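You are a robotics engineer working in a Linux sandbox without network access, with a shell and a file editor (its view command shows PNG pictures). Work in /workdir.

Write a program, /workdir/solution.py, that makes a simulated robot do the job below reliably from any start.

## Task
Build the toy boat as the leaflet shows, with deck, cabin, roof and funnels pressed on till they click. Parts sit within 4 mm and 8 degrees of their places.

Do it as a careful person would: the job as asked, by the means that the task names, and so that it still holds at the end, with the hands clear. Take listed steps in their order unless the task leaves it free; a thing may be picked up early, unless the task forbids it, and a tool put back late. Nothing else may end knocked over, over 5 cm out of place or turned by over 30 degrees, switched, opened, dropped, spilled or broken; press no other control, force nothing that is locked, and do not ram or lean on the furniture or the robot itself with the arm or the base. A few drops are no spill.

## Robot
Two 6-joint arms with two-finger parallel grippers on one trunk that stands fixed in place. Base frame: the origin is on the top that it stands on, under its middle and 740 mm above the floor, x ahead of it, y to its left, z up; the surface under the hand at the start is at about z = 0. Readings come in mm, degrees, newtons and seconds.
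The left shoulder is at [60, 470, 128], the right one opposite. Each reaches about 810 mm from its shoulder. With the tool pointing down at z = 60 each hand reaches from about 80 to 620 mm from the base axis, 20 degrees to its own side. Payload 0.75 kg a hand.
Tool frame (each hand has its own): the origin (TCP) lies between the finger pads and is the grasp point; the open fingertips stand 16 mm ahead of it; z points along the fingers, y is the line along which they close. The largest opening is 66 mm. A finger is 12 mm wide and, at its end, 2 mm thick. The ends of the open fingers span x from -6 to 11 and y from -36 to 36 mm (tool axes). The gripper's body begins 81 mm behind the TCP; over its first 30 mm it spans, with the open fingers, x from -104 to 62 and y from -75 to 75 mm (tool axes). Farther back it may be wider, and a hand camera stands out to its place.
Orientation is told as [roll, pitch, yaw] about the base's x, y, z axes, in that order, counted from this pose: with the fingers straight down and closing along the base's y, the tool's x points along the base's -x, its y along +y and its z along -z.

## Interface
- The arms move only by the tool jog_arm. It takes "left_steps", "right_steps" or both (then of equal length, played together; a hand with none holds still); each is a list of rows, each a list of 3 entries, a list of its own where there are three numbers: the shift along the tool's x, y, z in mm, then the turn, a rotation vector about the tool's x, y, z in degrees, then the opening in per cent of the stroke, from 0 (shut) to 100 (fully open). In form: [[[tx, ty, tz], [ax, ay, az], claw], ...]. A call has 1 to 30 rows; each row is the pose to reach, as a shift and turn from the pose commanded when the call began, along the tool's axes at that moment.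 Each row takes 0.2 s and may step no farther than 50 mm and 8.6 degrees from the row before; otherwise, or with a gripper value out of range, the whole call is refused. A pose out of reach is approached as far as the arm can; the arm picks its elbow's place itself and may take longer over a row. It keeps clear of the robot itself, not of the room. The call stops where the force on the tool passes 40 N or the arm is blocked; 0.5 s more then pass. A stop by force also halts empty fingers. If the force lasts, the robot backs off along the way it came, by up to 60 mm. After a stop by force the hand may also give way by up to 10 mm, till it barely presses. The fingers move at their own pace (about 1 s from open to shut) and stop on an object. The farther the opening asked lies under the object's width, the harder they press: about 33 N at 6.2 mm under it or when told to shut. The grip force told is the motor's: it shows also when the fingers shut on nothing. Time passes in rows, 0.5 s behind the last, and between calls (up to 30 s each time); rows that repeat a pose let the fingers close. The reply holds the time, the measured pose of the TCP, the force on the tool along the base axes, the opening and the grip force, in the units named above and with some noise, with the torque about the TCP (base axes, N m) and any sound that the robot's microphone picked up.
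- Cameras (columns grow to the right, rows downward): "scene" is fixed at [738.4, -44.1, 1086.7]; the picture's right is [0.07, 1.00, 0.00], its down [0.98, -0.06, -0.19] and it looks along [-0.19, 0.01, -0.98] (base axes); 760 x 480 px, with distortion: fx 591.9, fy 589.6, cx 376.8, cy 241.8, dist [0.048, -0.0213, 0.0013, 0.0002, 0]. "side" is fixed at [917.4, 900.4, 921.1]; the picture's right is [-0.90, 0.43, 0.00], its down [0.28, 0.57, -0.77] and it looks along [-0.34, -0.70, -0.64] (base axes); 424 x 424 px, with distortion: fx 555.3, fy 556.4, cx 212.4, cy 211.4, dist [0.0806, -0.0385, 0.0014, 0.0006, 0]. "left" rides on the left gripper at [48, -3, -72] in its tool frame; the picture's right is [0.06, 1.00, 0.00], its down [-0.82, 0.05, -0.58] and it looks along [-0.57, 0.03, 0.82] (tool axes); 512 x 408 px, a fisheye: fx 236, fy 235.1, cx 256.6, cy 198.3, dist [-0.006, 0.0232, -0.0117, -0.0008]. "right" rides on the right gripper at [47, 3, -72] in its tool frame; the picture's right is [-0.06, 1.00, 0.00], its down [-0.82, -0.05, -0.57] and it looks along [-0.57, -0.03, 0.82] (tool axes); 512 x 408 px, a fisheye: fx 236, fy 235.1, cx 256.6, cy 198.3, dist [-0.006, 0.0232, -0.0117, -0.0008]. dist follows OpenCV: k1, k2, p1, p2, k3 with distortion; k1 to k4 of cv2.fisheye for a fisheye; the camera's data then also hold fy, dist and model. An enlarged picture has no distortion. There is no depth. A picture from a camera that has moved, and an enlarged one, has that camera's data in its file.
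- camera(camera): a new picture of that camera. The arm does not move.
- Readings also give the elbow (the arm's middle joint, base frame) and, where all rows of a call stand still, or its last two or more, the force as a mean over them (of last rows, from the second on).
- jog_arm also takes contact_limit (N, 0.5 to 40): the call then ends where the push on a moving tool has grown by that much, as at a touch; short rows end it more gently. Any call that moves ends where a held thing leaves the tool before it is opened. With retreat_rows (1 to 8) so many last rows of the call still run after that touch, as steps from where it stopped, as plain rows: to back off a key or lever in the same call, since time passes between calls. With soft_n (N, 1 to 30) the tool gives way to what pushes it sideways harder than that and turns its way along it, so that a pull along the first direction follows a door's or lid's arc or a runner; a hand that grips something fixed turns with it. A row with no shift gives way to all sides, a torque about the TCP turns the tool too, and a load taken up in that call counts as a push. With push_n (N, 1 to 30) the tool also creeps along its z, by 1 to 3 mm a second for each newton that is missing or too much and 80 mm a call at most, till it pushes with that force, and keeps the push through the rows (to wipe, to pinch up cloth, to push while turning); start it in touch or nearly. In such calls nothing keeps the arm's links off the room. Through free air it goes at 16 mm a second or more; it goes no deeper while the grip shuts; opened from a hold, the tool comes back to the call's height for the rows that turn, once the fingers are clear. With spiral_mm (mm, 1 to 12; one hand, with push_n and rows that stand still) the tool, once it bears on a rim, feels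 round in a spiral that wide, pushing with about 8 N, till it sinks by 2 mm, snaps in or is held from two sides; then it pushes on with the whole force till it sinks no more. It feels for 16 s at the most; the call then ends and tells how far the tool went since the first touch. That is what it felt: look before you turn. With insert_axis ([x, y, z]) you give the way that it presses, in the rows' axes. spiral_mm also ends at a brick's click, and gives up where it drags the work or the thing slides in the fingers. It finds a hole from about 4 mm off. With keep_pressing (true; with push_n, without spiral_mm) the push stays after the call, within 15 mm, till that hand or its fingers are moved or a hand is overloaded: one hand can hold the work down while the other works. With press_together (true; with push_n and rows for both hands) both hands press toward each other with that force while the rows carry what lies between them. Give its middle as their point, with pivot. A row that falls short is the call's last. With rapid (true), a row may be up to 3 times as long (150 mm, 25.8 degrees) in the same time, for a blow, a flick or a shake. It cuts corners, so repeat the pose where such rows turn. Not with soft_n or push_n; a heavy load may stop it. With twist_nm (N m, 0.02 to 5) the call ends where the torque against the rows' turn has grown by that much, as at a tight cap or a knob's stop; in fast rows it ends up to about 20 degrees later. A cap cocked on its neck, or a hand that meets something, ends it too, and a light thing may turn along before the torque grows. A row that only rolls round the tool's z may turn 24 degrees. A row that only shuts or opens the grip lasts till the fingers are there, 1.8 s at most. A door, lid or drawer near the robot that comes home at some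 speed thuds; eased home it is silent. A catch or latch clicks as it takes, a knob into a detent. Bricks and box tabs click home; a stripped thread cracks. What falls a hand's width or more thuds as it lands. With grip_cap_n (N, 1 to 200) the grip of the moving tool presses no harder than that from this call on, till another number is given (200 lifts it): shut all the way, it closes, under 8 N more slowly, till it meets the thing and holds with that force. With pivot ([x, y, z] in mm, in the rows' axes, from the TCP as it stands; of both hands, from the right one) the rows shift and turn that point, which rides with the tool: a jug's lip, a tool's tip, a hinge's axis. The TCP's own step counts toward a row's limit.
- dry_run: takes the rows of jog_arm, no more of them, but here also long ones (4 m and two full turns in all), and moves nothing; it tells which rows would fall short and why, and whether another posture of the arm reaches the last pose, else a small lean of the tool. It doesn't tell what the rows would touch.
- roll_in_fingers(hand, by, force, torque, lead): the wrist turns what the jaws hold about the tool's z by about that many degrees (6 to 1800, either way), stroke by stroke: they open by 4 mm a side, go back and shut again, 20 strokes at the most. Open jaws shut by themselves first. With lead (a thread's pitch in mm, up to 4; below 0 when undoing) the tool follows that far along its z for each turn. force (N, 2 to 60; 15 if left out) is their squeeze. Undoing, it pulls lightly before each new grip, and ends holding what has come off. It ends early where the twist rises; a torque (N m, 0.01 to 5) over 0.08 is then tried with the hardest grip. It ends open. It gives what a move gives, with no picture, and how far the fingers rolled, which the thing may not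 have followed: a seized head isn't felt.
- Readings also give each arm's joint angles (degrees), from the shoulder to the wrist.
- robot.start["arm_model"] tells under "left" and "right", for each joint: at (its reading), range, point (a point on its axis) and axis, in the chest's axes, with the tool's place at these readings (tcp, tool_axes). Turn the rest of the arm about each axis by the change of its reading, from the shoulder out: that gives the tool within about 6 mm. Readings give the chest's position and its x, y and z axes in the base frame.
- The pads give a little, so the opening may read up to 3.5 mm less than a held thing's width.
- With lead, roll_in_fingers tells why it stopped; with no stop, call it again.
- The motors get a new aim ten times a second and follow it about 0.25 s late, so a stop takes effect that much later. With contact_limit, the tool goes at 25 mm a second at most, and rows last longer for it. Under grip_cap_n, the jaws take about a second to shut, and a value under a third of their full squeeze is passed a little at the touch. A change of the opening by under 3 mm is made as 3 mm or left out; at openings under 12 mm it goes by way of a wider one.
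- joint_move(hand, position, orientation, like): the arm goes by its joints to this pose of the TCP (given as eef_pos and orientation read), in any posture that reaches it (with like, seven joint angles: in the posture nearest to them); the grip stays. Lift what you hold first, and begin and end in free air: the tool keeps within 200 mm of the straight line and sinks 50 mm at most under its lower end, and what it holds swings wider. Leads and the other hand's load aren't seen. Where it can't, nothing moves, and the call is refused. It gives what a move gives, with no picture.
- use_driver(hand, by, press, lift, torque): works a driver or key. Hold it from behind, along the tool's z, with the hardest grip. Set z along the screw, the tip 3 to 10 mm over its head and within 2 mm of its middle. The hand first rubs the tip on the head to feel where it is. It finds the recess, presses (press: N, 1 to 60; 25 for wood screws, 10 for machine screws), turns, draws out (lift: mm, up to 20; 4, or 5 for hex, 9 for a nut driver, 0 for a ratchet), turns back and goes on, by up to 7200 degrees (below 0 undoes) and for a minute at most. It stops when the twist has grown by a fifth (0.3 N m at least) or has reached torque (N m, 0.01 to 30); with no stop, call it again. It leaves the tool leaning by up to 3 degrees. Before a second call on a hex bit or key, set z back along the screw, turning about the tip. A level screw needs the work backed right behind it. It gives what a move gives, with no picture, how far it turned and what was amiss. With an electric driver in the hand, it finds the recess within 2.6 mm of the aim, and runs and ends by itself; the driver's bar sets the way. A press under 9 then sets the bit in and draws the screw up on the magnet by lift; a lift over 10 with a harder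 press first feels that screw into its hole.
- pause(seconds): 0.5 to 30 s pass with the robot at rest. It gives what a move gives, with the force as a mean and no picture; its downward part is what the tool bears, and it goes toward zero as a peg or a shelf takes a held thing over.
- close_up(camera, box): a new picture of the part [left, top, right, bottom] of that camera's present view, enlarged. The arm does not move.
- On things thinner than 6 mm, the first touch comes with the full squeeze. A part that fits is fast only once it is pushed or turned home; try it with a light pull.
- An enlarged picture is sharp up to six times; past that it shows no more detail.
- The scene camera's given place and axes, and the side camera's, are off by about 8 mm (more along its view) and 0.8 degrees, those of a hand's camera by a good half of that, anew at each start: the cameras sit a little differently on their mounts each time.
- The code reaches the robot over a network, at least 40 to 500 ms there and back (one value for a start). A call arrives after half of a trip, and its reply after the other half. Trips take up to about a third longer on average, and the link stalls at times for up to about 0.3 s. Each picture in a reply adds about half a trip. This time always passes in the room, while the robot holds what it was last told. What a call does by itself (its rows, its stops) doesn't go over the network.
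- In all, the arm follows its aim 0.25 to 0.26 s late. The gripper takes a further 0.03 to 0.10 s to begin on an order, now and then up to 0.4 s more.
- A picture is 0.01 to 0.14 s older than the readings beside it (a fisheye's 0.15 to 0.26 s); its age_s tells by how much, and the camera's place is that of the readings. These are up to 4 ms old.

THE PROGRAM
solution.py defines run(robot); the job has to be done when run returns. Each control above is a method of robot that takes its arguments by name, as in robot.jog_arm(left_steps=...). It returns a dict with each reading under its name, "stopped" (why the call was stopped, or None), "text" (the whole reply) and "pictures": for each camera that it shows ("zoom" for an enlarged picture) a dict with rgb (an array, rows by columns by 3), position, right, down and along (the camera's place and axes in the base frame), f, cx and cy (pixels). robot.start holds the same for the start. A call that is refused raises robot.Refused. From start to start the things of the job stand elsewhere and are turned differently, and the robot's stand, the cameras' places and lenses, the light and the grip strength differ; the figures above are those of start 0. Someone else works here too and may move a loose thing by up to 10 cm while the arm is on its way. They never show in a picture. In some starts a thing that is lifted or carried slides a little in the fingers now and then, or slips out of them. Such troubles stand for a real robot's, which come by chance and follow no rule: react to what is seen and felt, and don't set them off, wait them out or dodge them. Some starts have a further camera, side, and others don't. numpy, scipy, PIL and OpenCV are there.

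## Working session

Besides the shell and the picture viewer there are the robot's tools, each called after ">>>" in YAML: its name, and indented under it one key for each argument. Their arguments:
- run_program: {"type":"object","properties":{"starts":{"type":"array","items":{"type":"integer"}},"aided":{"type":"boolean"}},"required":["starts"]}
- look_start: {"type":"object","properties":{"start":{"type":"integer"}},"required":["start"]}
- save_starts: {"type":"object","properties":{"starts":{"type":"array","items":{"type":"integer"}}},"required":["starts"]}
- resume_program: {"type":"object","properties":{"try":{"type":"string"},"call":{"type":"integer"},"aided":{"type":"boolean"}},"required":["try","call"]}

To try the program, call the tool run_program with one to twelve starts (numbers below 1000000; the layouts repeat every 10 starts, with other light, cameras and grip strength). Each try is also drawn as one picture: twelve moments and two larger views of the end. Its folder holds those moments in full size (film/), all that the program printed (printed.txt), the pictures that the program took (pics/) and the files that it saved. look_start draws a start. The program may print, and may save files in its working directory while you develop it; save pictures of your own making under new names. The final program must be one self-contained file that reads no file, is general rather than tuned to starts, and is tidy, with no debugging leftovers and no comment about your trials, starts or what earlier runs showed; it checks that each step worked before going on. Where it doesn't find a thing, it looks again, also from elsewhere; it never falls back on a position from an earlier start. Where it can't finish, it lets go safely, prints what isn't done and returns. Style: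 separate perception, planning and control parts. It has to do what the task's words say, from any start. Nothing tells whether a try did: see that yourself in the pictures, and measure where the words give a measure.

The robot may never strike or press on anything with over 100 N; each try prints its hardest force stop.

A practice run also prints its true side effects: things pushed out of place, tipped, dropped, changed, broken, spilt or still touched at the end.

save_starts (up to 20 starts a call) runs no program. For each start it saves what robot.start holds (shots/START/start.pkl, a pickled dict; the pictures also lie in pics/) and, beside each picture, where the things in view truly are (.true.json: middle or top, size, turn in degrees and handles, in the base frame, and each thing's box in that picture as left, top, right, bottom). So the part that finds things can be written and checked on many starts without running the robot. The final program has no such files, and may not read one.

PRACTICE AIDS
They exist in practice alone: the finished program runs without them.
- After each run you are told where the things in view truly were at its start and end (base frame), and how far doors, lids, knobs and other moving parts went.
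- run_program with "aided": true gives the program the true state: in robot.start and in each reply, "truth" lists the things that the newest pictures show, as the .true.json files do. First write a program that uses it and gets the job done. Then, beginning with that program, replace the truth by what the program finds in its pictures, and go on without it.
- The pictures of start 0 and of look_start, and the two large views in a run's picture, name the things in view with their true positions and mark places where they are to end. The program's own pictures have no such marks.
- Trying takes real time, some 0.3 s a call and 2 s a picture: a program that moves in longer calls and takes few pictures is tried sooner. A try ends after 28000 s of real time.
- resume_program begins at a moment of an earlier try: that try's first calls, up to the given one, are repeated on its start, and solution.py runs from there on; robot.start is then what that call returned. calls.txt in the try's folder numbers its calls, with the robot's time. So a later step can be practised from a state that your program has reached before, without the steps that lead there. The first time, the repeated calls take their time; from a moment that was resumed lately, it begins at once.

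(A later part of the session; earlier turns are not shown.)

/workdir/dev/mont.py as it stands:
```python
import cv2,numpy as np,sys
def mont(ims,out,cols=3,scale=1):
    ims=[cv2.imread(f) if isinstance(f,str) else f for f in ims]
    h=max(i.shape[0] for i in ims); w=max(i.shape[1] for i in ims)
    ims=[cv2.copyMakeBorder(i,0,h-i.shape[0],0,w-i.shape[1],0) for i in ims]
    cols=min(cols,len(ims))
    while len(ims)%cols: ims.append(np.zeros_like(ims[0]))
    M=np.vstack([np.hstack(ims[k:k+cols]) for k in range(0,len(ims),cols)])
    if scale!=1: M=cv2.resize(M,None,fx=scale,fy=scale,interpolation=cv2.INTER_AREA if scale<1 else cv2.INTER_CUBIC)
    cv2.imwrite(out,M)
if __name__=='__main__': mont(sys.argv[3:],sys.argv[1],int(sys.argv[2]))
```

```bash
cd /workdir && cat src/10_geometry.py src/20_shape.py src/30_models.tpl; cat dev/core.py dev/mk.py
```

```text
"""Build the toy boat of the leaflet with two arms and their hand cameras.

Lengths are in mm.  A pose is a 4 x 4 matrix; a twist is a small motion (shift, turn in
radians) along a pose's own axes.
"""
import itertools

import cv2
import numpy as np
from scipy.optimize import lsq_linear
from scipy.spatial.transform import Rotation

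# ======================================================================================
# Geometry
# ======================================================================================

DEG = np.pi / 180
EX, EY, UP = np.eye(3)
FINGERS_DOWN = np.diag([-1.0, 1.0, -1.0])


def unit(v):
    v = np.asarray(v, float)
    return v / np.maximum(np.linalg.norm(v, axis=-1, keepdims=True), 1e-12)


def turn(vector):
    return cv2.Rodrigues(np.asarray(vector, float).reshape(3, 1))[0]


def turn_vector(matrix):
    return Rotation.from_matrix(matrix).as_rotvec()


def pose(rotation=np.eye(3), place=(0, 0, 0)):
    result = np.eye(4)
    result[:3, :3], result[:3, 3] = rotation, place
    return result


def shift(x, y, z):
    return pose(place=(x, y, z))


def upright(place, heading):
    return pose(turn(UP * heading), place)


def heading_of(frame):
    return np.arctan2(frame[1, 0] - frame[0, 1], frame[0, 0] + frame[1, 1])


def lean_of(frame):
    return np.arccos(np.clip(frame[2, 2], -1, 1))


def wrapped(angle, period=2 * np.pi):
    return (angle + period / 2) % period - period / 2


def inverse(frame):
    return pose(frame[:3, :3].T, -frame[:3, :3].T @ frame[:3, 3])


def carry(frame, points):
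    return np.asarray(points, float) @ frame[:3, :3].T + frame[:3, 3]


def twisted(frame, twist):
    return frame @ pose(turn(twist[3:]), twist[:3])


def twist_between(first, second):
    step = inverse(first) @ second
    return np.r_[step[:3, 3], turn_vector(step[:3, :3])]


def twist_map(frame):
    """The matrix that tells a twist of `frame` along the axes of its parent."""
    rotation = frame[:3, :3]
    result = np.zeros((6, 6))
    result[:3, :3] = result[3:, 3:] = rotation
    result[:3, 3:] = np.cross(frame[:3, 3], rotation.T).T
    return result


def spread(shifts, turns_deg):
    """The covariance of a twist from its standard deviations."""
    return np.diag(np.r_[np.ones(3) * shifts, np.ones(3) * turns_deg * DEG] ** 2)


def oddness(twist, doubt):
    """The square of how many standard deviations a twist is long."""
    return twist @ np.linalg.solve(doubt, twist)


def resting_spread(frame, slide, spin_deg, height=0.7, lean_deg=0.4):
    """The covariance of a pose that rests on a level floor."""
    axes = twist_map(pose(frame[:3, :3].T))
    return axes @ spread((slide, slide, height), (lean_deg, lean_deg, spin_deg)) @ axes.T

# ======================================================================================
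# Perception: shapes and their outlines
# ======================================================================================

class Shape:
    """A rigid thing: sampled curves that may show as edges, and a skin that hides things.

    A curve sample is a ball of some radius on a core line, with the normals of the two faces
    that meet there.  That covers sharp edges, rounded edges, cylinders and cones alike.
    """

    def __init__(self, step=1.0):
        self.step = step
        self.curves = np.zeros((0, 18))
        self.skin = np.zeros((0, 3, 3))
        self.skin_paint = np.zeros(0, int)
        self.points = None

    def add(self, other, frame=np.eye(4)):
        curves = other.curves.copy()
        curves[:, :3] = carry(frame, curves[:, :3])
        for k in (3, 6, 9):
            curves[:, k:k + 3] = curves[:, k:k + 3] @ frame[:3, :3].T
        self.curves = np.vstack([self.curves, curves])
        self.skin = np.concatenate([self.skin, carry(frame, other.skin)])
        self.skin_paint = np.r_[self.skin_paint, other.skin_paint]
        return self

    def curve(self, core, along, first, second, step, paint, radius=0.0, slope=0.0, kind="ridge",
              crease=1.0):
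        """kind: a "ridge" can be a silhouette, a "seam" never is, a "tube" always is."""
        rows = np.zeros((len(core), 18))
        rows[:, :3], rows[:, 3:6], rows[:, 6:9], rows[:, 9:12] = core, along, first, second
        cosine = (rows[:, 6:9] * rows[:, 9:12]).sum(1)
        width = {"ridge": np.sqrt(np.clip((1 + cosine) / 2, 0, 1)), "seam": 2, "tube": -2}[kind]
        for k, value in enumerate((radius, slope, width, crease * (kind != "tube"), step, paint)):
            rows[:, 12 + k] = value
        self.curves = np.vstack([self.curves, rows])

    def fractions(self, length, least=1):
        count = max(least, int(length / self.step + 0.37))
        return (np.arange(count)[:, None] + 0.5) / count, length / count

    def line(self, start, end, first, second, paint, **style):
        start, end = np.asarray(start, float), np.asarray(end, float)
        share, step = self.fractions(np.linalg.norm(end - start))
        self.curve(start + share * (end - start), unit(end - start), first, second, step, paint, **style)

    def cover(self, rings, paint, capped=True):
        """Skin between rings that run anticlockwise and rise on the outside."""
        rings = np.asarray(rings, float)
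        if capped:
            rings = np.concatenate([np.broadcast_to(rings[0].mean(0), rings[:1].shape), rings,
                                    np.broadcast_to(rings[-1].mean(0), rings[:1].shape)])
        following = np.roll(rings, -1, axis=1)
        skin = np.concatenate([np.stack([rings[:-1], following[:-1], following[1:]], 2),
                               np.stack([rings[:-1], following[1:], rings[1:]], 2)]).reshape(-1, 3, 3)
        skin = skin[np.linalg.norm(np.cross(skin[:, 1] - skin[:, 0], skin[:, 2] - skin[:, 0]), axis=1) > 1e-3]
        self.skin = np.concatenate([self.skin, skin])
        self.skin_paint = np.r_[self.skin_paint, np.full(len(skin), paint)]

    def loft(self, rings, paint, levels=None, uprights=True):
        """A flat-faced body through polygons; `levels` names those whose edges are drawn."""
        rings = np.asarray(rings, float)
        following = np.roll(rings, -1, axis=1)
        sides = unit(np.cross(following[:-1] - rings[1:], following[1:] - rings[:-1]))
        lids = np.broadcast_to(UP, rings[:1].shape)
        faces = np.concatenate([-lids, sides, lids])

        def edge(start, end, first, second):
            bend = np.cross(first, second) @ unit(end - start)
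            if abs(bend) > 0.05:
                self.line(start, end, first, second, paint, kind="ridge" if bend > 0 else "seam",
                          crease=float(first @ second < 0.75))

        for level in range(len(rings)):
            for k in range(rings.shape[1]):
                if levels is None or level in levels:
                    edge(rings[level, k], following[level, k], faces[level + 1, k], faces[level, k])
                if uprights and level + 1 < len(rings) and rings[level + 1, k, 2] > rings[level, k, 2]:
                    edge(rings[level, k], rings[level + 1, k], sides[level, k - 1], sides[level, k])
        self.cover(rings, paint)
        return self

    def block(self, low, high, radius, paint, foot=True, crease=0.5):
        """A box with rounded edges; without `foot` it grows out of a face under it."""
        low, high = np.array(low, float) + radius, np.array(high, float) - radius
        if not foot:
            low[2] -= radius
        for axis in range(3):
            others = [(axis + 1) % 3, (axis + 2) % 3]
            for signs in ((1, 1), (1, -1), (-1, 1), (-1, -1)):
                start, normals = low.copy(), np.eye(3)[others] * np.array(signs)[:, None]
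                start[others] = np.where(np.array(signs) > 0, high[others], low[others])
                end = start.copy()
                end[axis] = high[axis]
                if foot or normals[:, 2].min() >= 0:
                    self.line(start, end, *normals, paint, radius=radius, crease=crease)
        corners = np.array([[high[0], low[1]], high[:2], [low[0], high[1]], low[:2]]).repeat(2, axis=0)
        outward = np.array([[0, -1], [1, 0], [1, 0], [0, 1], [0, 1], [-1, 0], [-1, 0], [0, -1]])
        self.cover([np.c_[corners + outward * grow, np.full(8, z)] for grow, z in
                    ((0, low[2] - radius * foot), (radius, low[2]), (radius, high[2]), (0, high[2] + radius))], paint)
        return self

    def lathe(self, profile, paint, centre=(0, 0), crease=1.0, sides=12, capped=True):
        """A turned body from (radius, height, rounding) points, rising on the outside.

        A rounding of None draws no edge at that point.  `paint` may be a list, one entry a point.
        """
        points = np.array([p[:2] for p in profile], float)
        paints = np.broadcast_to(paint, len(points))
        ways = np.vstack([[1, 0], unit(np.diff(points, axis=0)), [-1, 0]])
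        normals = np.c_[ways[:, 1], -ways[:, 0]]
        middle = np.r_[centre, 0.0]
        rims = []
        for k, (point, rounding) in enumerate(zip(points, (p[2] for p in profile))):
            first, second = normals[k], normals[k + 1]
            convex = first[0] * second[1] - first[1] * second[0] > 1e-6
            radius = (rounding or 0) * convex
            core = point - radius * (first + second) / max(1 + first @ second, 1e-6)
            rims.append([core + radius * n for n in (first, unit(first + second), second)][:3 if radius else 1])
            if rounding is None:
                continue
            share, step = self.fractions(2 * np.pi * point[0], 12)
            out = np.c_[np.cos(2 * np.pi * share), np.sin(2 * np.pi * share), 0 * share]
            self.curve(middle + out * core[0] + UP * core[1], np.cross(UP, out), out * first[0] + UP * first[1],
                       out * second[0] + UP * second[1], step, paints[k], radius=radius,
                       kind="ridge" if convex else "seam",
                       crease=crease * (radius < 1.6) * (1.0 if first @ second < 0.9 or not convex else 0.0))
        for k in range(len(points) - 1):
            start, end, normal = rims[k][-1], rims[k + 1][0], normals[k + 1]
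            if normal[0] > 0.7 and end[1] - start[1] > 0.5 and (profile[k][2], profile[k + 1][2]) != (None, None):
                share, step = self.fractions(end[1] - start[1])
                wall = start + share * (end - start)
                radius = wall[:, 0] / normal[0]
                self.curve(middle + UP * (wall[:, 1] - radius * normal[1])[:, None], UP, EX, EX, step, paints[k],
                           radius=radius, slope=normal[1], kind="tube")
        angles = np.arange(sides) * 2 * np.pi / sides
        count = len(self.skin)
        self.cover([middle + np.c_[r * np.cos(angles), r * np.sin(angles), np.full(sides, z)]
                    for rim in rims for r, z in rim], paints[0], capped)
        nearest = np.searchsorted(np.maximum.accumulate(points[:, 1]), self.skin[count:, :, 2].mean(1), "right") - 1
        self.skin_paint[count:] = paints[np.clip(nearest, 0, len(points) - 1)]
        return self

    def drop(self, where):
        """Leave out the curve samples whose core points `where` picks."""
        self.curves = self.curves[~where(self.curves[:, :3])]
        return self

    def cloud(self):
        """Points every few mm along the skin's edges."""
        if self.points is None:
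            first, second = self.skin.reshape(-1, 3), np.roll(self.skin, 1, axis=1).reshape(-1, 3)
            counts = (np.linalg.norm(second - first, axis=1) / 2.5).astype(int) + 1
            points = np.vstack([np.linspace(a, b, n, endpoint=False) for a, b, n in zip(first, second, counts)])
            self.points = points[np.unique(np.round(points / 3), axis=0, return_index=True)[1]]
        return self.points


def first_hits(rays, skin):
    """For rays from the origin: the multiple of each at which it meets the skin, and the face."""
    normals = np.cross(skin[:, 1] - skin[:, 0], skin[:, 2] - skin[:, 0])
    offsets = (normals * skin[:, 0]).sum(1)
    facing = np.flatnonzero(offsets < 0)
    reach, face = np.full(len(rays), np.inf), np.zeros(len(rays), int)
    rays32 = rays.astype(np.float32)
    inside = np.ones((len(rays), len(facing)), bool)
    for k in range(3):
        inside &= rays32 @ np.cross(skin[facing, k], skin[facing, k - 1]).astype(np.float32).T >= 0
    ray, hit = np.nonzero(inside)
    hit = facing[hit]
    multiple = offsets[hit] / np.minimum((rays[ray] * normals[hit]).sum(1), -1e-9)
    order = np.argsort(-multiple)
    reach[ray[order]], face[ray[order]] = multiple[order], hit[order]
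    return reach, face


class Outline:
    """The edges of a shape that a view shows, with the shape at a pose in the camera's frame."""

    def __init__(self, view, shape, frame, screens=None, gap=3.0, clipped=True):
        curves, eye = shape.curves, inverse(frame)[:3, 3]
        sight = curves[:, :3] - eye
        size = curves[:, 16] * view.focal[0] / np.linalg.norm(sight, axis=1)
        kept = np.flatnonzero(np.diff(np.floor(np.r_[0, np.cumsum(size / gap)])) > 0)
        curves, sight, size = curves[kept], sight[kept], np.maximum(size[kept], gap)
        core, along, first, second = (curves[:, k:k + 3] for k in (0, 3, 6, 9))
        radius, slope, width, crease = curves[:, 12:16].T
        ahead = (sight * along).sum(1)
        square = sight - along * ahead[:, None]
        towards, middle = unit(square), unit(first + second)
        across = np.cross(along, towards)
        tip = (-radius - slope * ahead) / np.maximum(np.linalg.norm(square, axis=1), 1e-9)
        side = np.sqrt(np.clip(1 - slope ** 2 - tip ** 2, 0, 1))
        normal = [slope[:, None] * along + tip[:, None] * towards + sign * side[:, None] * across for sign in (1, -1)]
        valid = [(side > 0.05) & ((n * middle).sum(1) >= width) for n in normal]
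        points = [core + radius[:, None] * n for n in normal + [middle]]
        facing = np.maximum((unit(sight) * first).sum(1), (unit(sight) * second).sum(1))
        valid.append((crease > 0) & (facing < -0.08))
        valid, count = np.concatenate(valid), len(curves)
        source = np.tile(np.arange(count), 3)[valid]
        self.source = kept[source]
        self.points, self.normals = np.vstack(points)[valid], np.vstack(normal + [across])[valid]
        self.along, self.paint = along[source], curves[source, 17].astype(int)
        self.rim = (np.arange(3 * count) < 2 * count)[valid]
        seen_length = np.linalg.norm(np.cross(unit(sight), along), axis=1)[source]
        self.weight = seen_length * size[source] / gap * np.where(self.rim, 1, crease[source])
        self.blur = np.where(self.rim, 0, 0.4 * radius[source])
        self.whole = self.weight.sum()
        self.keep((view.shows(carry(frame, self.points)) | (not clipped)) & (seen_length > 0.2))
        skin, paints = carry(frame, shape.skin), shape.skin_paint
        if screens is not None:
            skin, paints = np.concatenate([skin, screens.skin]), np.r_[paints, screens.skin_paint]
        rays = carry(frame, self.points + 0.3 * self.normals * self.rim[:, None])
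        self.keep((1 - first_hits(rays, skin)[0]) * np.linalg.norm(rays, axis=1) < 1.0)
        reach, face = first_hits(carry(frame, self.points + 1.5 * self.normals), skin)
        self.border = self.rim & (np.isinf(reach) | (paints[face] != self.paint))

    def keep(self, chosen):
        for name in ("source", "points", "normals", "along", "paint", "rim", "weight", "blur"):
            setattr(self, name, getattr(self, name)[chosen])

    def in_picture(self, view, frame):
        """Pixels, unit normals and tangents in the picture, and pixels a mm across the edge."""
        pixels, moved, ahead = (view.project(carry(frame, self.points + 0.1 * d))
                                for d in (0, self.normals, self.along))
        tangent = unit(ahead - pixels)
        normal = tangent[:, ::-1] * (1, -1)
        scale = 10 * ((moved - pixels) * normal).sum(1)
        return pixels, normal * np.sign(scale)[:, None], tangent, np.abs(scale)


# ======================================================================================
# Perception: the parts of the kit and the fingers
# ======================================================================================

BLUE, YELLOW, RED, ORANGE, GREEN, BLACK, WHITE, GREY, NAVY, PLAIN = range(10)
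NEUTRAL = (BLACK, WHITE, GREY, NAVY)


def boat_ring(half, z):
    half = np.array(half, float)
    ring = np.vstack([half * (1, -1), half[::-1]])
    return np.c_[ring, np.full(len(ring), z)]


def hull_shape():
    outer = [(-105, <h_y0=17.5>), (<h_x1=-97>, <h_y1=30>), (<h_x2=-80>, <h_y2=35>), (<h_x3=25>, <h_y2>), (<h_x4=55>, <h_y4=31>), (<h_x5=80>, <h_y5=21>), (<h_x6=97>, <h_y6=9.5>), (105, <h_y7=2>)]
    inner = [(<i_x0=-101>, <i_y0=16>), (<i_x1=-94>, <i_y1=26.5>), (<i_x2=-79.5>, <i_y2=31>), (<i_x3=25>, <i_y2>), (<i_x4=54>, <i_y4=27>), (<i_x5=78>, <i_y5=17.5>), (<i_x6=94>, <i_y6=6.5>), (<i_x7=99>, <i_y7=1>)]
    keel = np.array(outer) * (<k_sx=0.95>, <k_sy=0.82>)
    floor = np.array(inner) * (<f_sx=0.95>, <f_sy=0.78>)
    shape = Shape(1.5).loft([boat_ring(keel, 0), boat_ring(outer, <k_z=14>), boat_ring(outer, 40), boat_ring(inner, 40),
                             boat_ring(inner, <k_z>), boat_ring(floor, FLOOR_Z)], BLUE, levels=(0, 1, 2, 3))
    shape.drop(lambda p: (np.abs(p[:, 0] - NOTCH_X) < 4.5) & (p[:, 2] > 30))
    for side in (1, -1):
        for way in (1, -1):
            x = NOTCH_X + way * <n_w=4>
            shape.line((x, side * <i_y2>, 40), (x, side * <h_y2>, 40), UP, -way * EX, BLUE)
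            for y, out in ((<i_y2>, -side), (<h_y2>, side)):
                shape.line((x, side * y, <n_z=26>), (x, side * y, 40), out * EY, -way * EX, BLUE)
    for middle in POCKETS_X:
        for way in (1, -1):
            near, far, arm = (middle + way * d for d in (<b_in=15.7>, <b_out=18.2>, <b_arm=9>))
            for y0, y1, x0 in ((-<b_yo=11.2>, <b_yo>, near), (<b_yi=8.7>, <b_yo>, arm), (-<b_yo>, -<b_yi>, arm)):
                shape.block((min(x0, far), y0, FLOOR_Z), (max(x0, far), y1, <b_z=10>), 0, BLUE, foot=False)
    return shape


def deck_shape():
    edge = [(-<d_l=105>, <d_y0=17.5>), (<d_x1=-97>, <d_y1=30>), (<d_x2=-80>, <d_y2=35>), (<d_x3=25>, <d_y2>), (<d_x4=55>, <d_y4=31>), (<d_x5=80>, <d_y5=21>), (<d_x6=97>, <d_y6=9.5>), (<d_l>, <d_y7=2>)]
    top = np.array(edge) * (<d_sx=0.993>, <d_sy=0.98>)
    shape = Shape(1.5).loft([boat_ring(edge, <d_z0=4>), boat_ring(edge, <d_z1=7>), boat_ring(top, DECK_TOP)], YELLOW)
    shape.curves[:, 15] = 0
    shape.step = 1.0
    shape.block((CABIN_X - <d_bx=28>, -<d_by=15>, DECK_TOP), (CABIN_X + <d_bx>, <d_by>, <d_bz=20>), <d_br=1>, YELLOW, foot=False)
    shape.lathe([(<p_r=4.7>, DECK_TOP, None), (<p_r>, <p_z=32>, 0), (<p_r2=3.5>, <p_top=35>, 0)], YELLOW, (POST_X, 0))
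    shape.lathe([(<c_ro=12.2>, DECK_TOP, None), (<c_ro>, <c_z=16>, 0.4), (<c_ri=9.8>, <c_z>, 0.4), (<c_ri>, DECK_TOP, None)],
                YELLOW, (CUP_X, 0))
    shape.lathe([(<s_ro=7>, DECK_TOP, None), (<s_ro>, <s_z=24>, 0.4), (<s_ri=4.5>, <s_z>, 0.4), (<s_ri>, DECK_TOP, None)],
                YELLOW, (SOCKET_X, 0))
    return shape


def axle_shape():
    half = Shape().lathe([(<a_r=6>, 0, None), (<a_r>, <a_l=28>, 0.5), (<a_rod=3.3>, <a_l>, None), (<a_rod>, <w_0=38>, 0)], YELLOW)
    for low, high in ((<w_0>, <w_1=40>), (<w_2=51.5>, <w_3=53.5>)):
        half.lathe([(<w_ri=19.5>, low + 0.3, None), (<w_ri>, low, 0), (<w_ro=26>, low, 0), (<w_ro>, high, 0), (<w_ri>, high, 0),
                    (<w_ri>, high - 0.3, None)], RED, sides=16)
    half.lathe([(22, <w_1>, None), (22, <w_2>, None)], RED)
    return Shape().add(half, pose(turn(EY * np.pi / 2))).add(half, pose(turn(-EY * np.pi / 2)))


def ballast_shape():
    """Its glossy sides mirror what is round it, so only the top counts as grey."""
    shape = Shape().block((-<g_x=15>, -<g_y=8>, 0), (<g_x>, <g_y>, 21), <g_r=0.8>, PLAIN, crease=0.5)
    shape.drop(lambda p: p[:, 2] > 19.9)
    return shape.block((-<g_tx=14.8>, -<g_ty=7.8>, <g_z0=20.4>), (<g_tx>, <g_ty>, <g_z=22>), 0.7, GREY, crease=0)


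def cabin_shape():
    shape = Shape().block((-<e_x=33>, -<e_y=20>, 0), (<e_x>, <e_y>, CABIN_TOP), <e_r=2.5>, WHITE, crease=0.3)
    shape.block((-<r_x=17>, -<r_y=10>, CABIN_TOP), (<r_x>, <r_y>, <r_z=39>), <r_r=1>, WHITE, foot=False)
    porthole = Shape().lathe([(<o_r=5.3>, 0, None), (<o_r>, <o_h=0.5>, 0), (<o_ri=3.8>, <o_h>, 0), (<o_ri>, 0.1, None)], PLAIN, sides=6)
    for side in (1, -1):
        for x in (-<o_x=20>, 0, <o_x>):
            shape.add(porthole, pose(turn(-side * EX * np.pi / 2), (x, side * <e_y>, <o_z=20>)))
    return shape


def roof_shape():
    shape = Shape().block((-<t_x=38>, -<t_y=25>, 0), (<t_x>, <t_y>, ROOF_TOP), <t_r=2.5>, RED, crease=0.2)
    for x in (-PEG_X, PEG_X):
        shape.lathe([(<q_r=4.7>, ROOF_TOP, None), (<q_r>, <q_z=19>, 0), (<q_r2=3.5>, <q_top=22>, 0)], RED, (x, 0))
    return shape


def funnel_shape():
    return Shape().lathe([(<u_r=10.2>, 0, 0.5), (<u_r>, <u_b0=20>, 0), (<u_r>, <u_b1=26.5>, 0), (<u_r>, <u_top=36>, 0.8),
                          (<u_ri=7.7>, <u_top>, 0.4), (<u_ri>, 30, None)], [PLAIN, YELLOW, BLACK, BLACK, BLACK, BLACK])


def buoy_shape(paint):
    return Shape().lathe([(<l_ri=6>, 5, None), (<l_ri>, 0, <l_fi=4.5>), (<l_ro=16>, 0, <l_fo=4.8>), (<l_ro>, <l_z=10>, <l_fo>), (<l_ri>, <l_z>, <l_fi>),
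                          (<l_ri>, 5, None)], paint, capped=False)


def captain_shape():
    shape = Shape().lathe([(<m_r=9>, 0, 1), (<m_r>, <m_z=20>, 0), (<m_rs=6>, <m_zs=24.5>, 0)], [PLAIN, NAVY, NAVY])
    shape.add(Shape().lathe([(<m_r>, <m_z> - 0.5, 0), (<m_r> - 0.1, <m_z>, None)], NAVY, crease=0))
    shape.lathe([(<m_rh=7.4>, <m_zh=24>, <m_fh=4.5>), (<m_rh>, <m_zc=36.3>, None)], PLAIN)
    return shape.lathe([(<m_rc=8.3>, <m_zc>, 0.6), (<m_rc>, <m_top=41>, 0.6)], WHITE)


def mast_shape():
    shape = Shape().lathe([(<s_r=3.9>, 0, <s_f=1>), (<s_r>, <s_z0=48>, None)], GREEN)
    shape.lathe([(<s_rc=9.5>, <s_z0>, <s_fc=2>), (<s_rc>, <s_z1=63>, <s_fc>), (<s_r2=4>, <s_z1>, None), (<s_r2>, <s_z2=82>, 0)], GREEN)
    return shape.lathe([(<s_rk=6>, <s_z2>, <s_fk=2>), (<s_rk>, <s_top=93>, <s_fk>)], GREEN)


def tray_shape():
    def ring(inset, z):
        x, y, cut = 110 - inset, 135 - inset, 6
        corner = np.array([(x, y - cut), (x - cut, y)])
        return np.c_[np.vstack([corner, corner[::-1] * (-1, 1), -corner, corner[::-1] * (1, -1)]), np.full(8, z)]

    return Shape(3.0).loft([ring(<y_0=3>, 0), ring(0, TRAY_RIM), ring(<y_2=3>, TRAY_RIM), ring(<y_3=5>, TRAY_FLOOR)], PLAIN,
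                           levels=(1, 2, 3), uprights=False)


def finger_shape(opening, margin=0.0):
    """Both fingers in the tool's frame; with a margin, as a screen that hides a little more."""
    sections = ((<F_n2=17.1>, <F_f2=-21.6>, <F_i2=5.3>, <F_o2=16>, -40), (<F_n=4.85>, <F_f=-4.85>, <F_i=0.3>, <F_o=1.8>, 16 + margin))
    if margin:
        sections = ((24, -30, 6, 32, -70), (23, -25, 5, 30, -48)) + sections
    shape = Shape()
    for side in (1, -1):
        rings = [[(x, side * (opening / 2 + y), z) for x, y in ((far - margin, inner - margin / 3), (near + margin, inner - margin / 3),
                                                                (near + margin, outer + margin), (far - margin, outer + margin))][::side]
                 for near, far, inner, outer, z in sections]
        shape.loft(rings, BLACK, levels=(len(sections) - 1,))
    shape.curves[:, 15] = 0
    return shape


TRAY_FLOOR, TRAY_RIM = 4.0, 13.0
FLOOR_Z, NOTCH_X, POCKETS_X = <FLOOR=4>, <NOTCH=-35>, (<POCK0=-68>, <POCK1=30>)
DECK_TOP, POST_X, CABIN_X, CUP_X, SOCKET_X = <DTOP=8>, <POST=-80>, <CABX=-20>, <CUP=42>, <SOCK=76>
CABIN_TOP, ROOF_TOP, PEG_X = <CTOP=34>, <RTOP=10>, <PEG=18.5>

import re,json,os,glob,pickle,sys
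W='/workdir/'
def params():
    t=open(W+'src/30_models.tpl').read()
    P={k:float(v) for k,v in re.findall(r'<(\w+)=(-?[\d.]+)>',t)}
    if os.path.exists(W+'src/params.json'): P.update({k:v for k,v in json.load(open(W+'src/params.json')).items() if k in P})
    return P
def models_src(P=None,nd=None):
    P=P or params()
    fmt=(lambda k,v:repr(float(v))) if nd is None else (lambda k,v:'%g'%round(v,3 if '_s' in k and abs(v)<1.01 and k[-2:] in('sx','sy') else nd))
    return re.sub(r'<(\w+)(=-?[\d.]+)?>',lambda m:fmt(m.group(1),P[m.group(1)]),open(W+'src/30_models.tpl').read())
def source(upto='99',nd=None):
    out=''
    for f in sorted(glob.glob(W+'src/[0-9]*')):
        if os.path.basename(f)[:2]>upto: continue
        out+=models_src(nd=nd) if f.endswith('.tpl') else open(f).read()
    return out
def load(g,upto='99'):
    s=source(upto);fn='/tmp/solution_dev.py';open(fn,'w').write(s);exec(compile(s,fn,'exec'),g)
import sys;sys.path.insert(0,'/workdir/dev')
import core
s=core.source()
for f in sys.argv[1:]: s+='\n\n'+open('/workdir/dev/'+f+'.py').read()
open('/workdir/solution.py','w').write(s)
compile(s,'solution.py','exec')
```

```bash
cd /workdir && cat dev/q2.py dev/reg.py dev/st.py dev/cp.py dev/t_survey.py; ls runs | tail -30; du -sh runs; df -h . | tail -1
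```

```text
from reg import *
ims=[];seen=set()
for s in sights('019*',lambda s:s['body']=='white buoy' and s['cam'] in('scene','side')):
    f=ortho(s['frame']);w=(ortho(s['campose'])@f)[:3,3];key=(s['run'],s['cam'],round(w[0]/40),round(w[1]/40))
    if key in seen or s['match']<.6: continue
    seen.add(key);v=get_view(s['run'],s['view']);c=v.project(f[:3,3]);cut=lambda im:cv2.resize(cv2.getRectSubPix(np.ascontiguousarray(im,np.float32),(70,70),tuple(map(float,c))),(175,175),interpolation=cv2.INTER_CUBIC)
    a=np.arange(24)*np.pi/12;ring=lambda r,z:v.project(carry(f,np.c_[r*np.cos(a),r*np.sin(a),a*0+z]))[None]
    L=[np.median(sample(m,ring(11,10)))-np.median(sample(m,ring(26,0))) for m in v.chroma()];B=[np.median(sample(m,ring(26,0))) for m in v.chroma()]
    print(tag(s),w,'m%.2f c%.2f'%(s['match'],s['colour']),np.round(L,2).tolist(),np.round(B,2).tolist())
    ims.append(np.vstack([np.clip(cut(v.rgb[...,::-1]),0,255),np.clip(255*cut(v.likeness(WHITE)),0,255)[...,None].repeat(3,2)]).astype(np.uint8))
mont(ims[:16],'/tmp/m.png',8)
"""offline replay of the fits that the harness dumped"""
from cp import *
from draw import overlay
from mont import mont
KIT={p.name:p for p in make_kit()}
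_views={}
def views(run):
    if run not in _views: _views[run]={v['tag']:v for v in map(json.loads,open(run+'/views.jsonl'))}
    return _views[run]
def get_view(run,tag):
    v=views(run)[tag];rgb=cv2.imread(f'{run}/{tag}.jpg')[...,::-1]
    return View(dict(rgb=rgb,right=[1,0,0],down=[0,1,0],along=[0,0,1],position=[0,0,0],f=v['focal'][0],fy=v['focal'][1],cx=v['centre'][0],cy=v['centre'][1],model=v['model'],dist=v['dist']),tuple(v['cast']))
def sights(pattern,test=lambda s:True):
    for run in sorted(glob.glob('/workdir/runs/'+pattern)):
        if os.path.exists(run+'/sights.jsonl'):
            for s in map(json.loads,open(run+'/sights.jsonl')):
                s['run']=run
                if test(s): yield s
def ortho(m):
    m=np.array(m);return pose(Rotation.from_matrix(m[:3,:3]).as_matrix(),m[:3,3])
def inputs(s):
    view=get_view(s['run'],s['view']);P={k:ortho(v) for k,v in s['parts'].items()};names=[s['body']]+s['riders'];shape=Shape();e=P[s['body']]
    for n in names: shape.add(KIT[n].shape,inverse(e)@P[n])
    screens=Shape()
    for n,f in P.items():
        if n not in names and view.shows(carry(f,KIT[n].shape.cloud()[::9]),-30).any(): screens.add(KIT[n].shape,f)
    if s['hand']: screens.add(finger_shape(s['width'],1.2),ortho(s['hand']))
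    return view,shape,e,3*np.array(s['doubt'])+spread(.5*s['slack'],.6*s['slack']),screens
def tag(s): return '%s/%d %s %s'%(s['run'].split('start')[1],s['n'],s['cam'],s['body'])
import sys,re,glob,collections
for run in sorted(glob.glob('runs/'+sys.argv[1]+'*')):
    L=open(run+'/log.txt').read().splitlines();C=collections.Counter(re.match(r'\s+\d+ hover (.*?) \[',l).group(1) for l in L if ' hover ' in l)
    T=[l for l in L if l.startswith('     trim')]
    print(run[5:],' '.join('%s:%d'%(''.join(w[:3] for w in k.split()),v) for k,v in C.items()),'| trims ok %d/%d'%(sum('True' in t for t in T),len(T)),'| troubles',sum('Trouble' in l for l in L))
"""load a checkpoint into the present sources"""
import sys,pickle,time,json,glob,os
sys.path.insert(0,'/workdir/dev')
import core
core.load(globals(),'99')
np.set_printoptions(suppress=True,precision=1,linewidth=200)
class _U(pickle.Unpickler):
    def persistent_load(s,n): return None if n=='robot' else globals()[n]
def load_cp(path):
    n,J=_U(open(path,'rb')).load();J.mishaps=(Trouble,);return J
def describe(arm,frame,grasp,merit=0):
    a=frame@grasp;h=np.arctan2(-a[0,1],a[1,1])/DEG
    return '%s t%d h%d m%.0f'%(arm.side[0],np.arctan2(a[:3,2]@np.cross(a[:3,1],UP),-a[2,2])/DEG,h,merit)
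from t_plan import *
np.set_printoptions(suppress=True,precision=1,linewidth=250)
for i in map(int,sys.argv[1].split(',')):
  d=pickle.load(open(f'runs/017_start{i}/survey.pkl','rb'));T=layout(i%10)+[t for k in d for t in d[k][2]]
  for ci,cn in enumerate(sys.argv[2].split(',')):
    if cn not in d: continue
    r=Fake(i);W=World();arms=[Arm(r,s,W) for s in('right','left')];tb=Table();E=Eyes(r,W,arms,tb);cam=next(c for c in E.fixed if c.name==cn);t0=time.time()
    tiles=[(View(d[cn+k][0],cam.whole.cast),np.array(a)) for k,a in (('R',(322,700,-500,5)),('L',(322,700,-155,350)))]
    order=tb.trays+sorted(tb.parts,key=lambda p:-np.prod(np.ptp(p.shape.cloud(),axis=0)[:2]))
    res=[E.seek(cam,tiles,p) for p in order];out=[]
    for p,ok in zip(order,res):
        if not ok: out.append(p.name+' MISSING');continue
        t=min((t for t in T if NAMES.get(p.name,'tray') in t['name']),key=lambda t:np.linalg.norm(np.array(t['centre'][:2])-p.pose[:2,3]))
        e=p.pose[:2,3]-t['centre'][:2];out.append('%s %d,%d%s'%(p.name[:4],*e,' %d'%(wrapped(heading_of(p.pose)-t['yaw']*DEG,p.period)/DEG) if p.period else ''))
    print(i,cn,np.round([c.whole.cast for c in (cam,arms[0].camera,arms[1].camera)],2).tolist(),'%.0fs'%(time.time()-t0),'|'.join(out),flush=True)
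015_start3
016_start3
017_start0
017_start1
017_start11
017_start16
017_start2
017_start3
017_start4
017_start5
017_start6
017_start7
017_start8
017_start9
018_start20
018_start21
018_start22
018_start24
019_start23
019_start25
019_start26
019_start27
019_start28
019_start29
019_start31
019_start32
020_start25
020_start28
021_start28
022_start28
4.5G	runs
/dev/vda        252G  6.1G   76G   8% /
```

```bash
cd /workdir && python dev/q2.py; tail -30 runs/019_start23/log.txt | cut -c1-170
```

```text
23/87 scene white buoy [393.    0.8  -0.1] m0.81 c0.06 [0.14000000059604645, 0.009999999776482582, 0.009999999776482582] [5.320000171661377, -0.0, 0.009999999776482582]
23/93 scene white buoy [ 600.  -304.2    2.9] m0.73 c0.49 [-0.20000000298023224, -0.05000000074505806, 0.09000000357627869] [5.369999885559082, 0.05999999865889549, -0.07000000029802322]
25/88 scene white buoy [377.7  -4.3  -0.2] m0.67 c0.39 [0.05999999865889549, 0.019999999552965164, 0.009999999776482582] [5.170000076293945, -0.009999999776482582, 0.009999999776482582]
25/112 scene white buoy [ 393.5 -188.8   -0.9] m0.72 c0.41 [0.09000000357627869, 0.019999999552965164, 0.009999999776482582] [5.210000038146973, -0.0, 0.0]
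26/89 scene white buoy [373.5  -2.9   0.7] m0.78 c0.13 [0.11999999731779099, 0.019999999552965164, 0.009999999776482582] [5.179999828338623, -0.009999999776482582, 0.009999999776482582]
26/91 scene white buoy [ 601.1 -339.9    3.7] m0.67 c0.56 [-0.20000000298023224, -0.03999999910593033, 0.09000000357627869] [5.269999980926514, 0.05999999865889549, -0.07000000029802322]
27/86 scene white buoy [392.3  -6.    0.3] m0.83 c0.28 [0.20000000298023224, 0.029999999329447746, 0.009999999776482582] [5.110000133514404, -0.009999999776482582, 0.009999999776482582]
27/109 scene white buoy [ 351.8 -233.4    0.5] m0.80 c0.06 [0.23999999463558197, 0.019999999552965164, 0.009999999776482582] [5.159999847412109, -0.0, 0.009999999776482582]
27/190 scene white buoy [ 601.1 -336.4    3.8] m0.61 c0.26 [-0.07000000029802322, -0.03999999910593033, 0.09000000357627869] [5.21999979019165, 0.05000000074505806, -0.05999999865889549]
28/86 scene white buoy [389.1   1.6  -1.2] m0.80 c0.33 [0.1899999976158142, 0.019999999552965164, 0.019999999552965164] [5.190000057220459, -0.0, -0.0]
28/108 scene white buoy [ 344.3 -188.4   -0.8] m0.69 c0.38 [0.18000000715255737, 0.019999999552965164, 0.019999999552965164] [5.190000057220459, -0.0, -0.0]
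29/87 scene white buoy [390.    0.1  -0.8] m0.80 c0.20 [0.1899999976158142, 0.019999999552965164, 0.019999999552965164] [5.289999961853027, -0.0, 0.009999999776482582]
29/112 scene white buoy [ 393.2 -184.4   -0.5] m0.67 c0.00 [0.14000000059604645, 0.019999999552965164, 0.019999999552965164] [5.380000114440918, 0.0, 0.019999999552965164]
31/85 scene white buoy [381.7  -0.5   0.3] m0.84 c0.24 [0.11999999731779099, -0.0, 0.03999999910593033] [5.420000076293945, -0.0, 0.009999999776482582]
31/109 scene white buoy [ 439.  -173.6   -0.7] m0.79 c0.16 [0.09000000357627869, -0.009999999776482582, 0.03999999910593033] [5.460000038146973, -0.0, 0.019999999552965164]
31/133 scene white buoy [ 524.1 -290.3    4.1] m0.62 c-0.00 [-0.3799999952316284, 0.5899999737739563, -0.03999999910593033] [5.300000190734863, 0.09000000357627869, -0.09000000357627869]
32/94 scene white buoy [383.4  -3.4  -0.8] m0.85 c0.21 [0.23000000417232513, 0.019999999552965164, 0.019999999552965164] [5.070000171661377, -0.0, 0.009999999776482582]
32/117 scene white buoy [ 376.8 -157.7   -0.3] m0.73 c0.07 [0.20999999344348907, 0.019999999552965164, 0.009999999776482582] [5.130000114440918, -0.0, 0.019999999552965164]
     see 87 scene white buoy m0.81 c0.06 s1.00 [ 1.8  0.3 -0.4] [ 0.  -0.1 -0. ]
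     see 87 scene fore funnel m0.73 c0.50 s1.00 [0.5 0.3 0. ] [ 1.3 -0.2  0. ]
   found 87 scene white buoy m0.76 c0.60 [ 598.7 -306.1    4. ] h47 lean0
== checkpoint call 87 t 181.8 real 214 cpu 34
## 87 Trouble: no arm can bring the fore weight to its seat
     see 89 scene fore funnel m0.73 c0.52 s1.00 [0.5 0.4 0. ] [ 1.1 -0.3  0. ]
== checkpoint call 89 t 181.8 real 220 cpu 36
## 89 Trouble: no arm can bring the fore weight to its seat
== checkpoint call 91 t 181.8 real 226 cpu 38
## 91 Trouble: no arm can bring the fore weight to its seat
     see 93 scene white buoy m0.73 c0.49 s0.48 [ 2.3  0.3 -1.1] [ 0.6 -0.5 -0. ]
== checkpoint call 93 t 181.8 real 232 cpu 41
## 93 Trouble: no arm can bring the fore weight to its seat
     see 95 scene fore funnel m0.73 c0.49 s1.00 [0.5 0.3 0. ] [ 1.2 -0.2  0. ]
== checkpoint call 95 t 181.8 real 237 cpu 43
## 95 Trouble: no arm can bring the fore weight to its seat
     see 97 scene fore funnel m0.70 c0.50 s1.00 [ 0.7  0.2 -0. ] [ 1.3 -0.   0. ]
== checkpoint call 97 t 181.8 real 244 cpu 45
## 97 Trouble: no arm can bring the fore weight to its seat
== checkpoint call 99 t 181.8 real 252 cpu 47
## 99 Trouble: no arm can bring the fore weight to its seat
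     see 101 scene white buoy m0.72 c0.48 s0.48 [ 2.4 -0.  -1.1] [ 0.5 -0.5 -0. ]
     see 101 scene fore funnel m0.73 c0.51 s1.00 [0.6 0.3 0. ] [ 1.3 -0.2  0. ]
== checkpoint call 101 t 181.8 real 259 cpu 49
## 101 Trouble: no arm can bring the fore weight to its seat
     see 103 scene white buoy m0.72 c0.53 s0.54 [ 1.5  0.2 -0.5] [ 0.1 -0.  -0. ]
== checkpoint call 103 t 181.8 real 265 cpu 52
## 103 Trouble: no arm can bring the fore weight to its seat
## 103 Not on the boat: aft weight, fore weight, axle, deck, cabin, roof, aft funnel, fore funnel, orange buoy, white buoy, captain, mast
## 104 t 181.8 real 269 cpu 53
```

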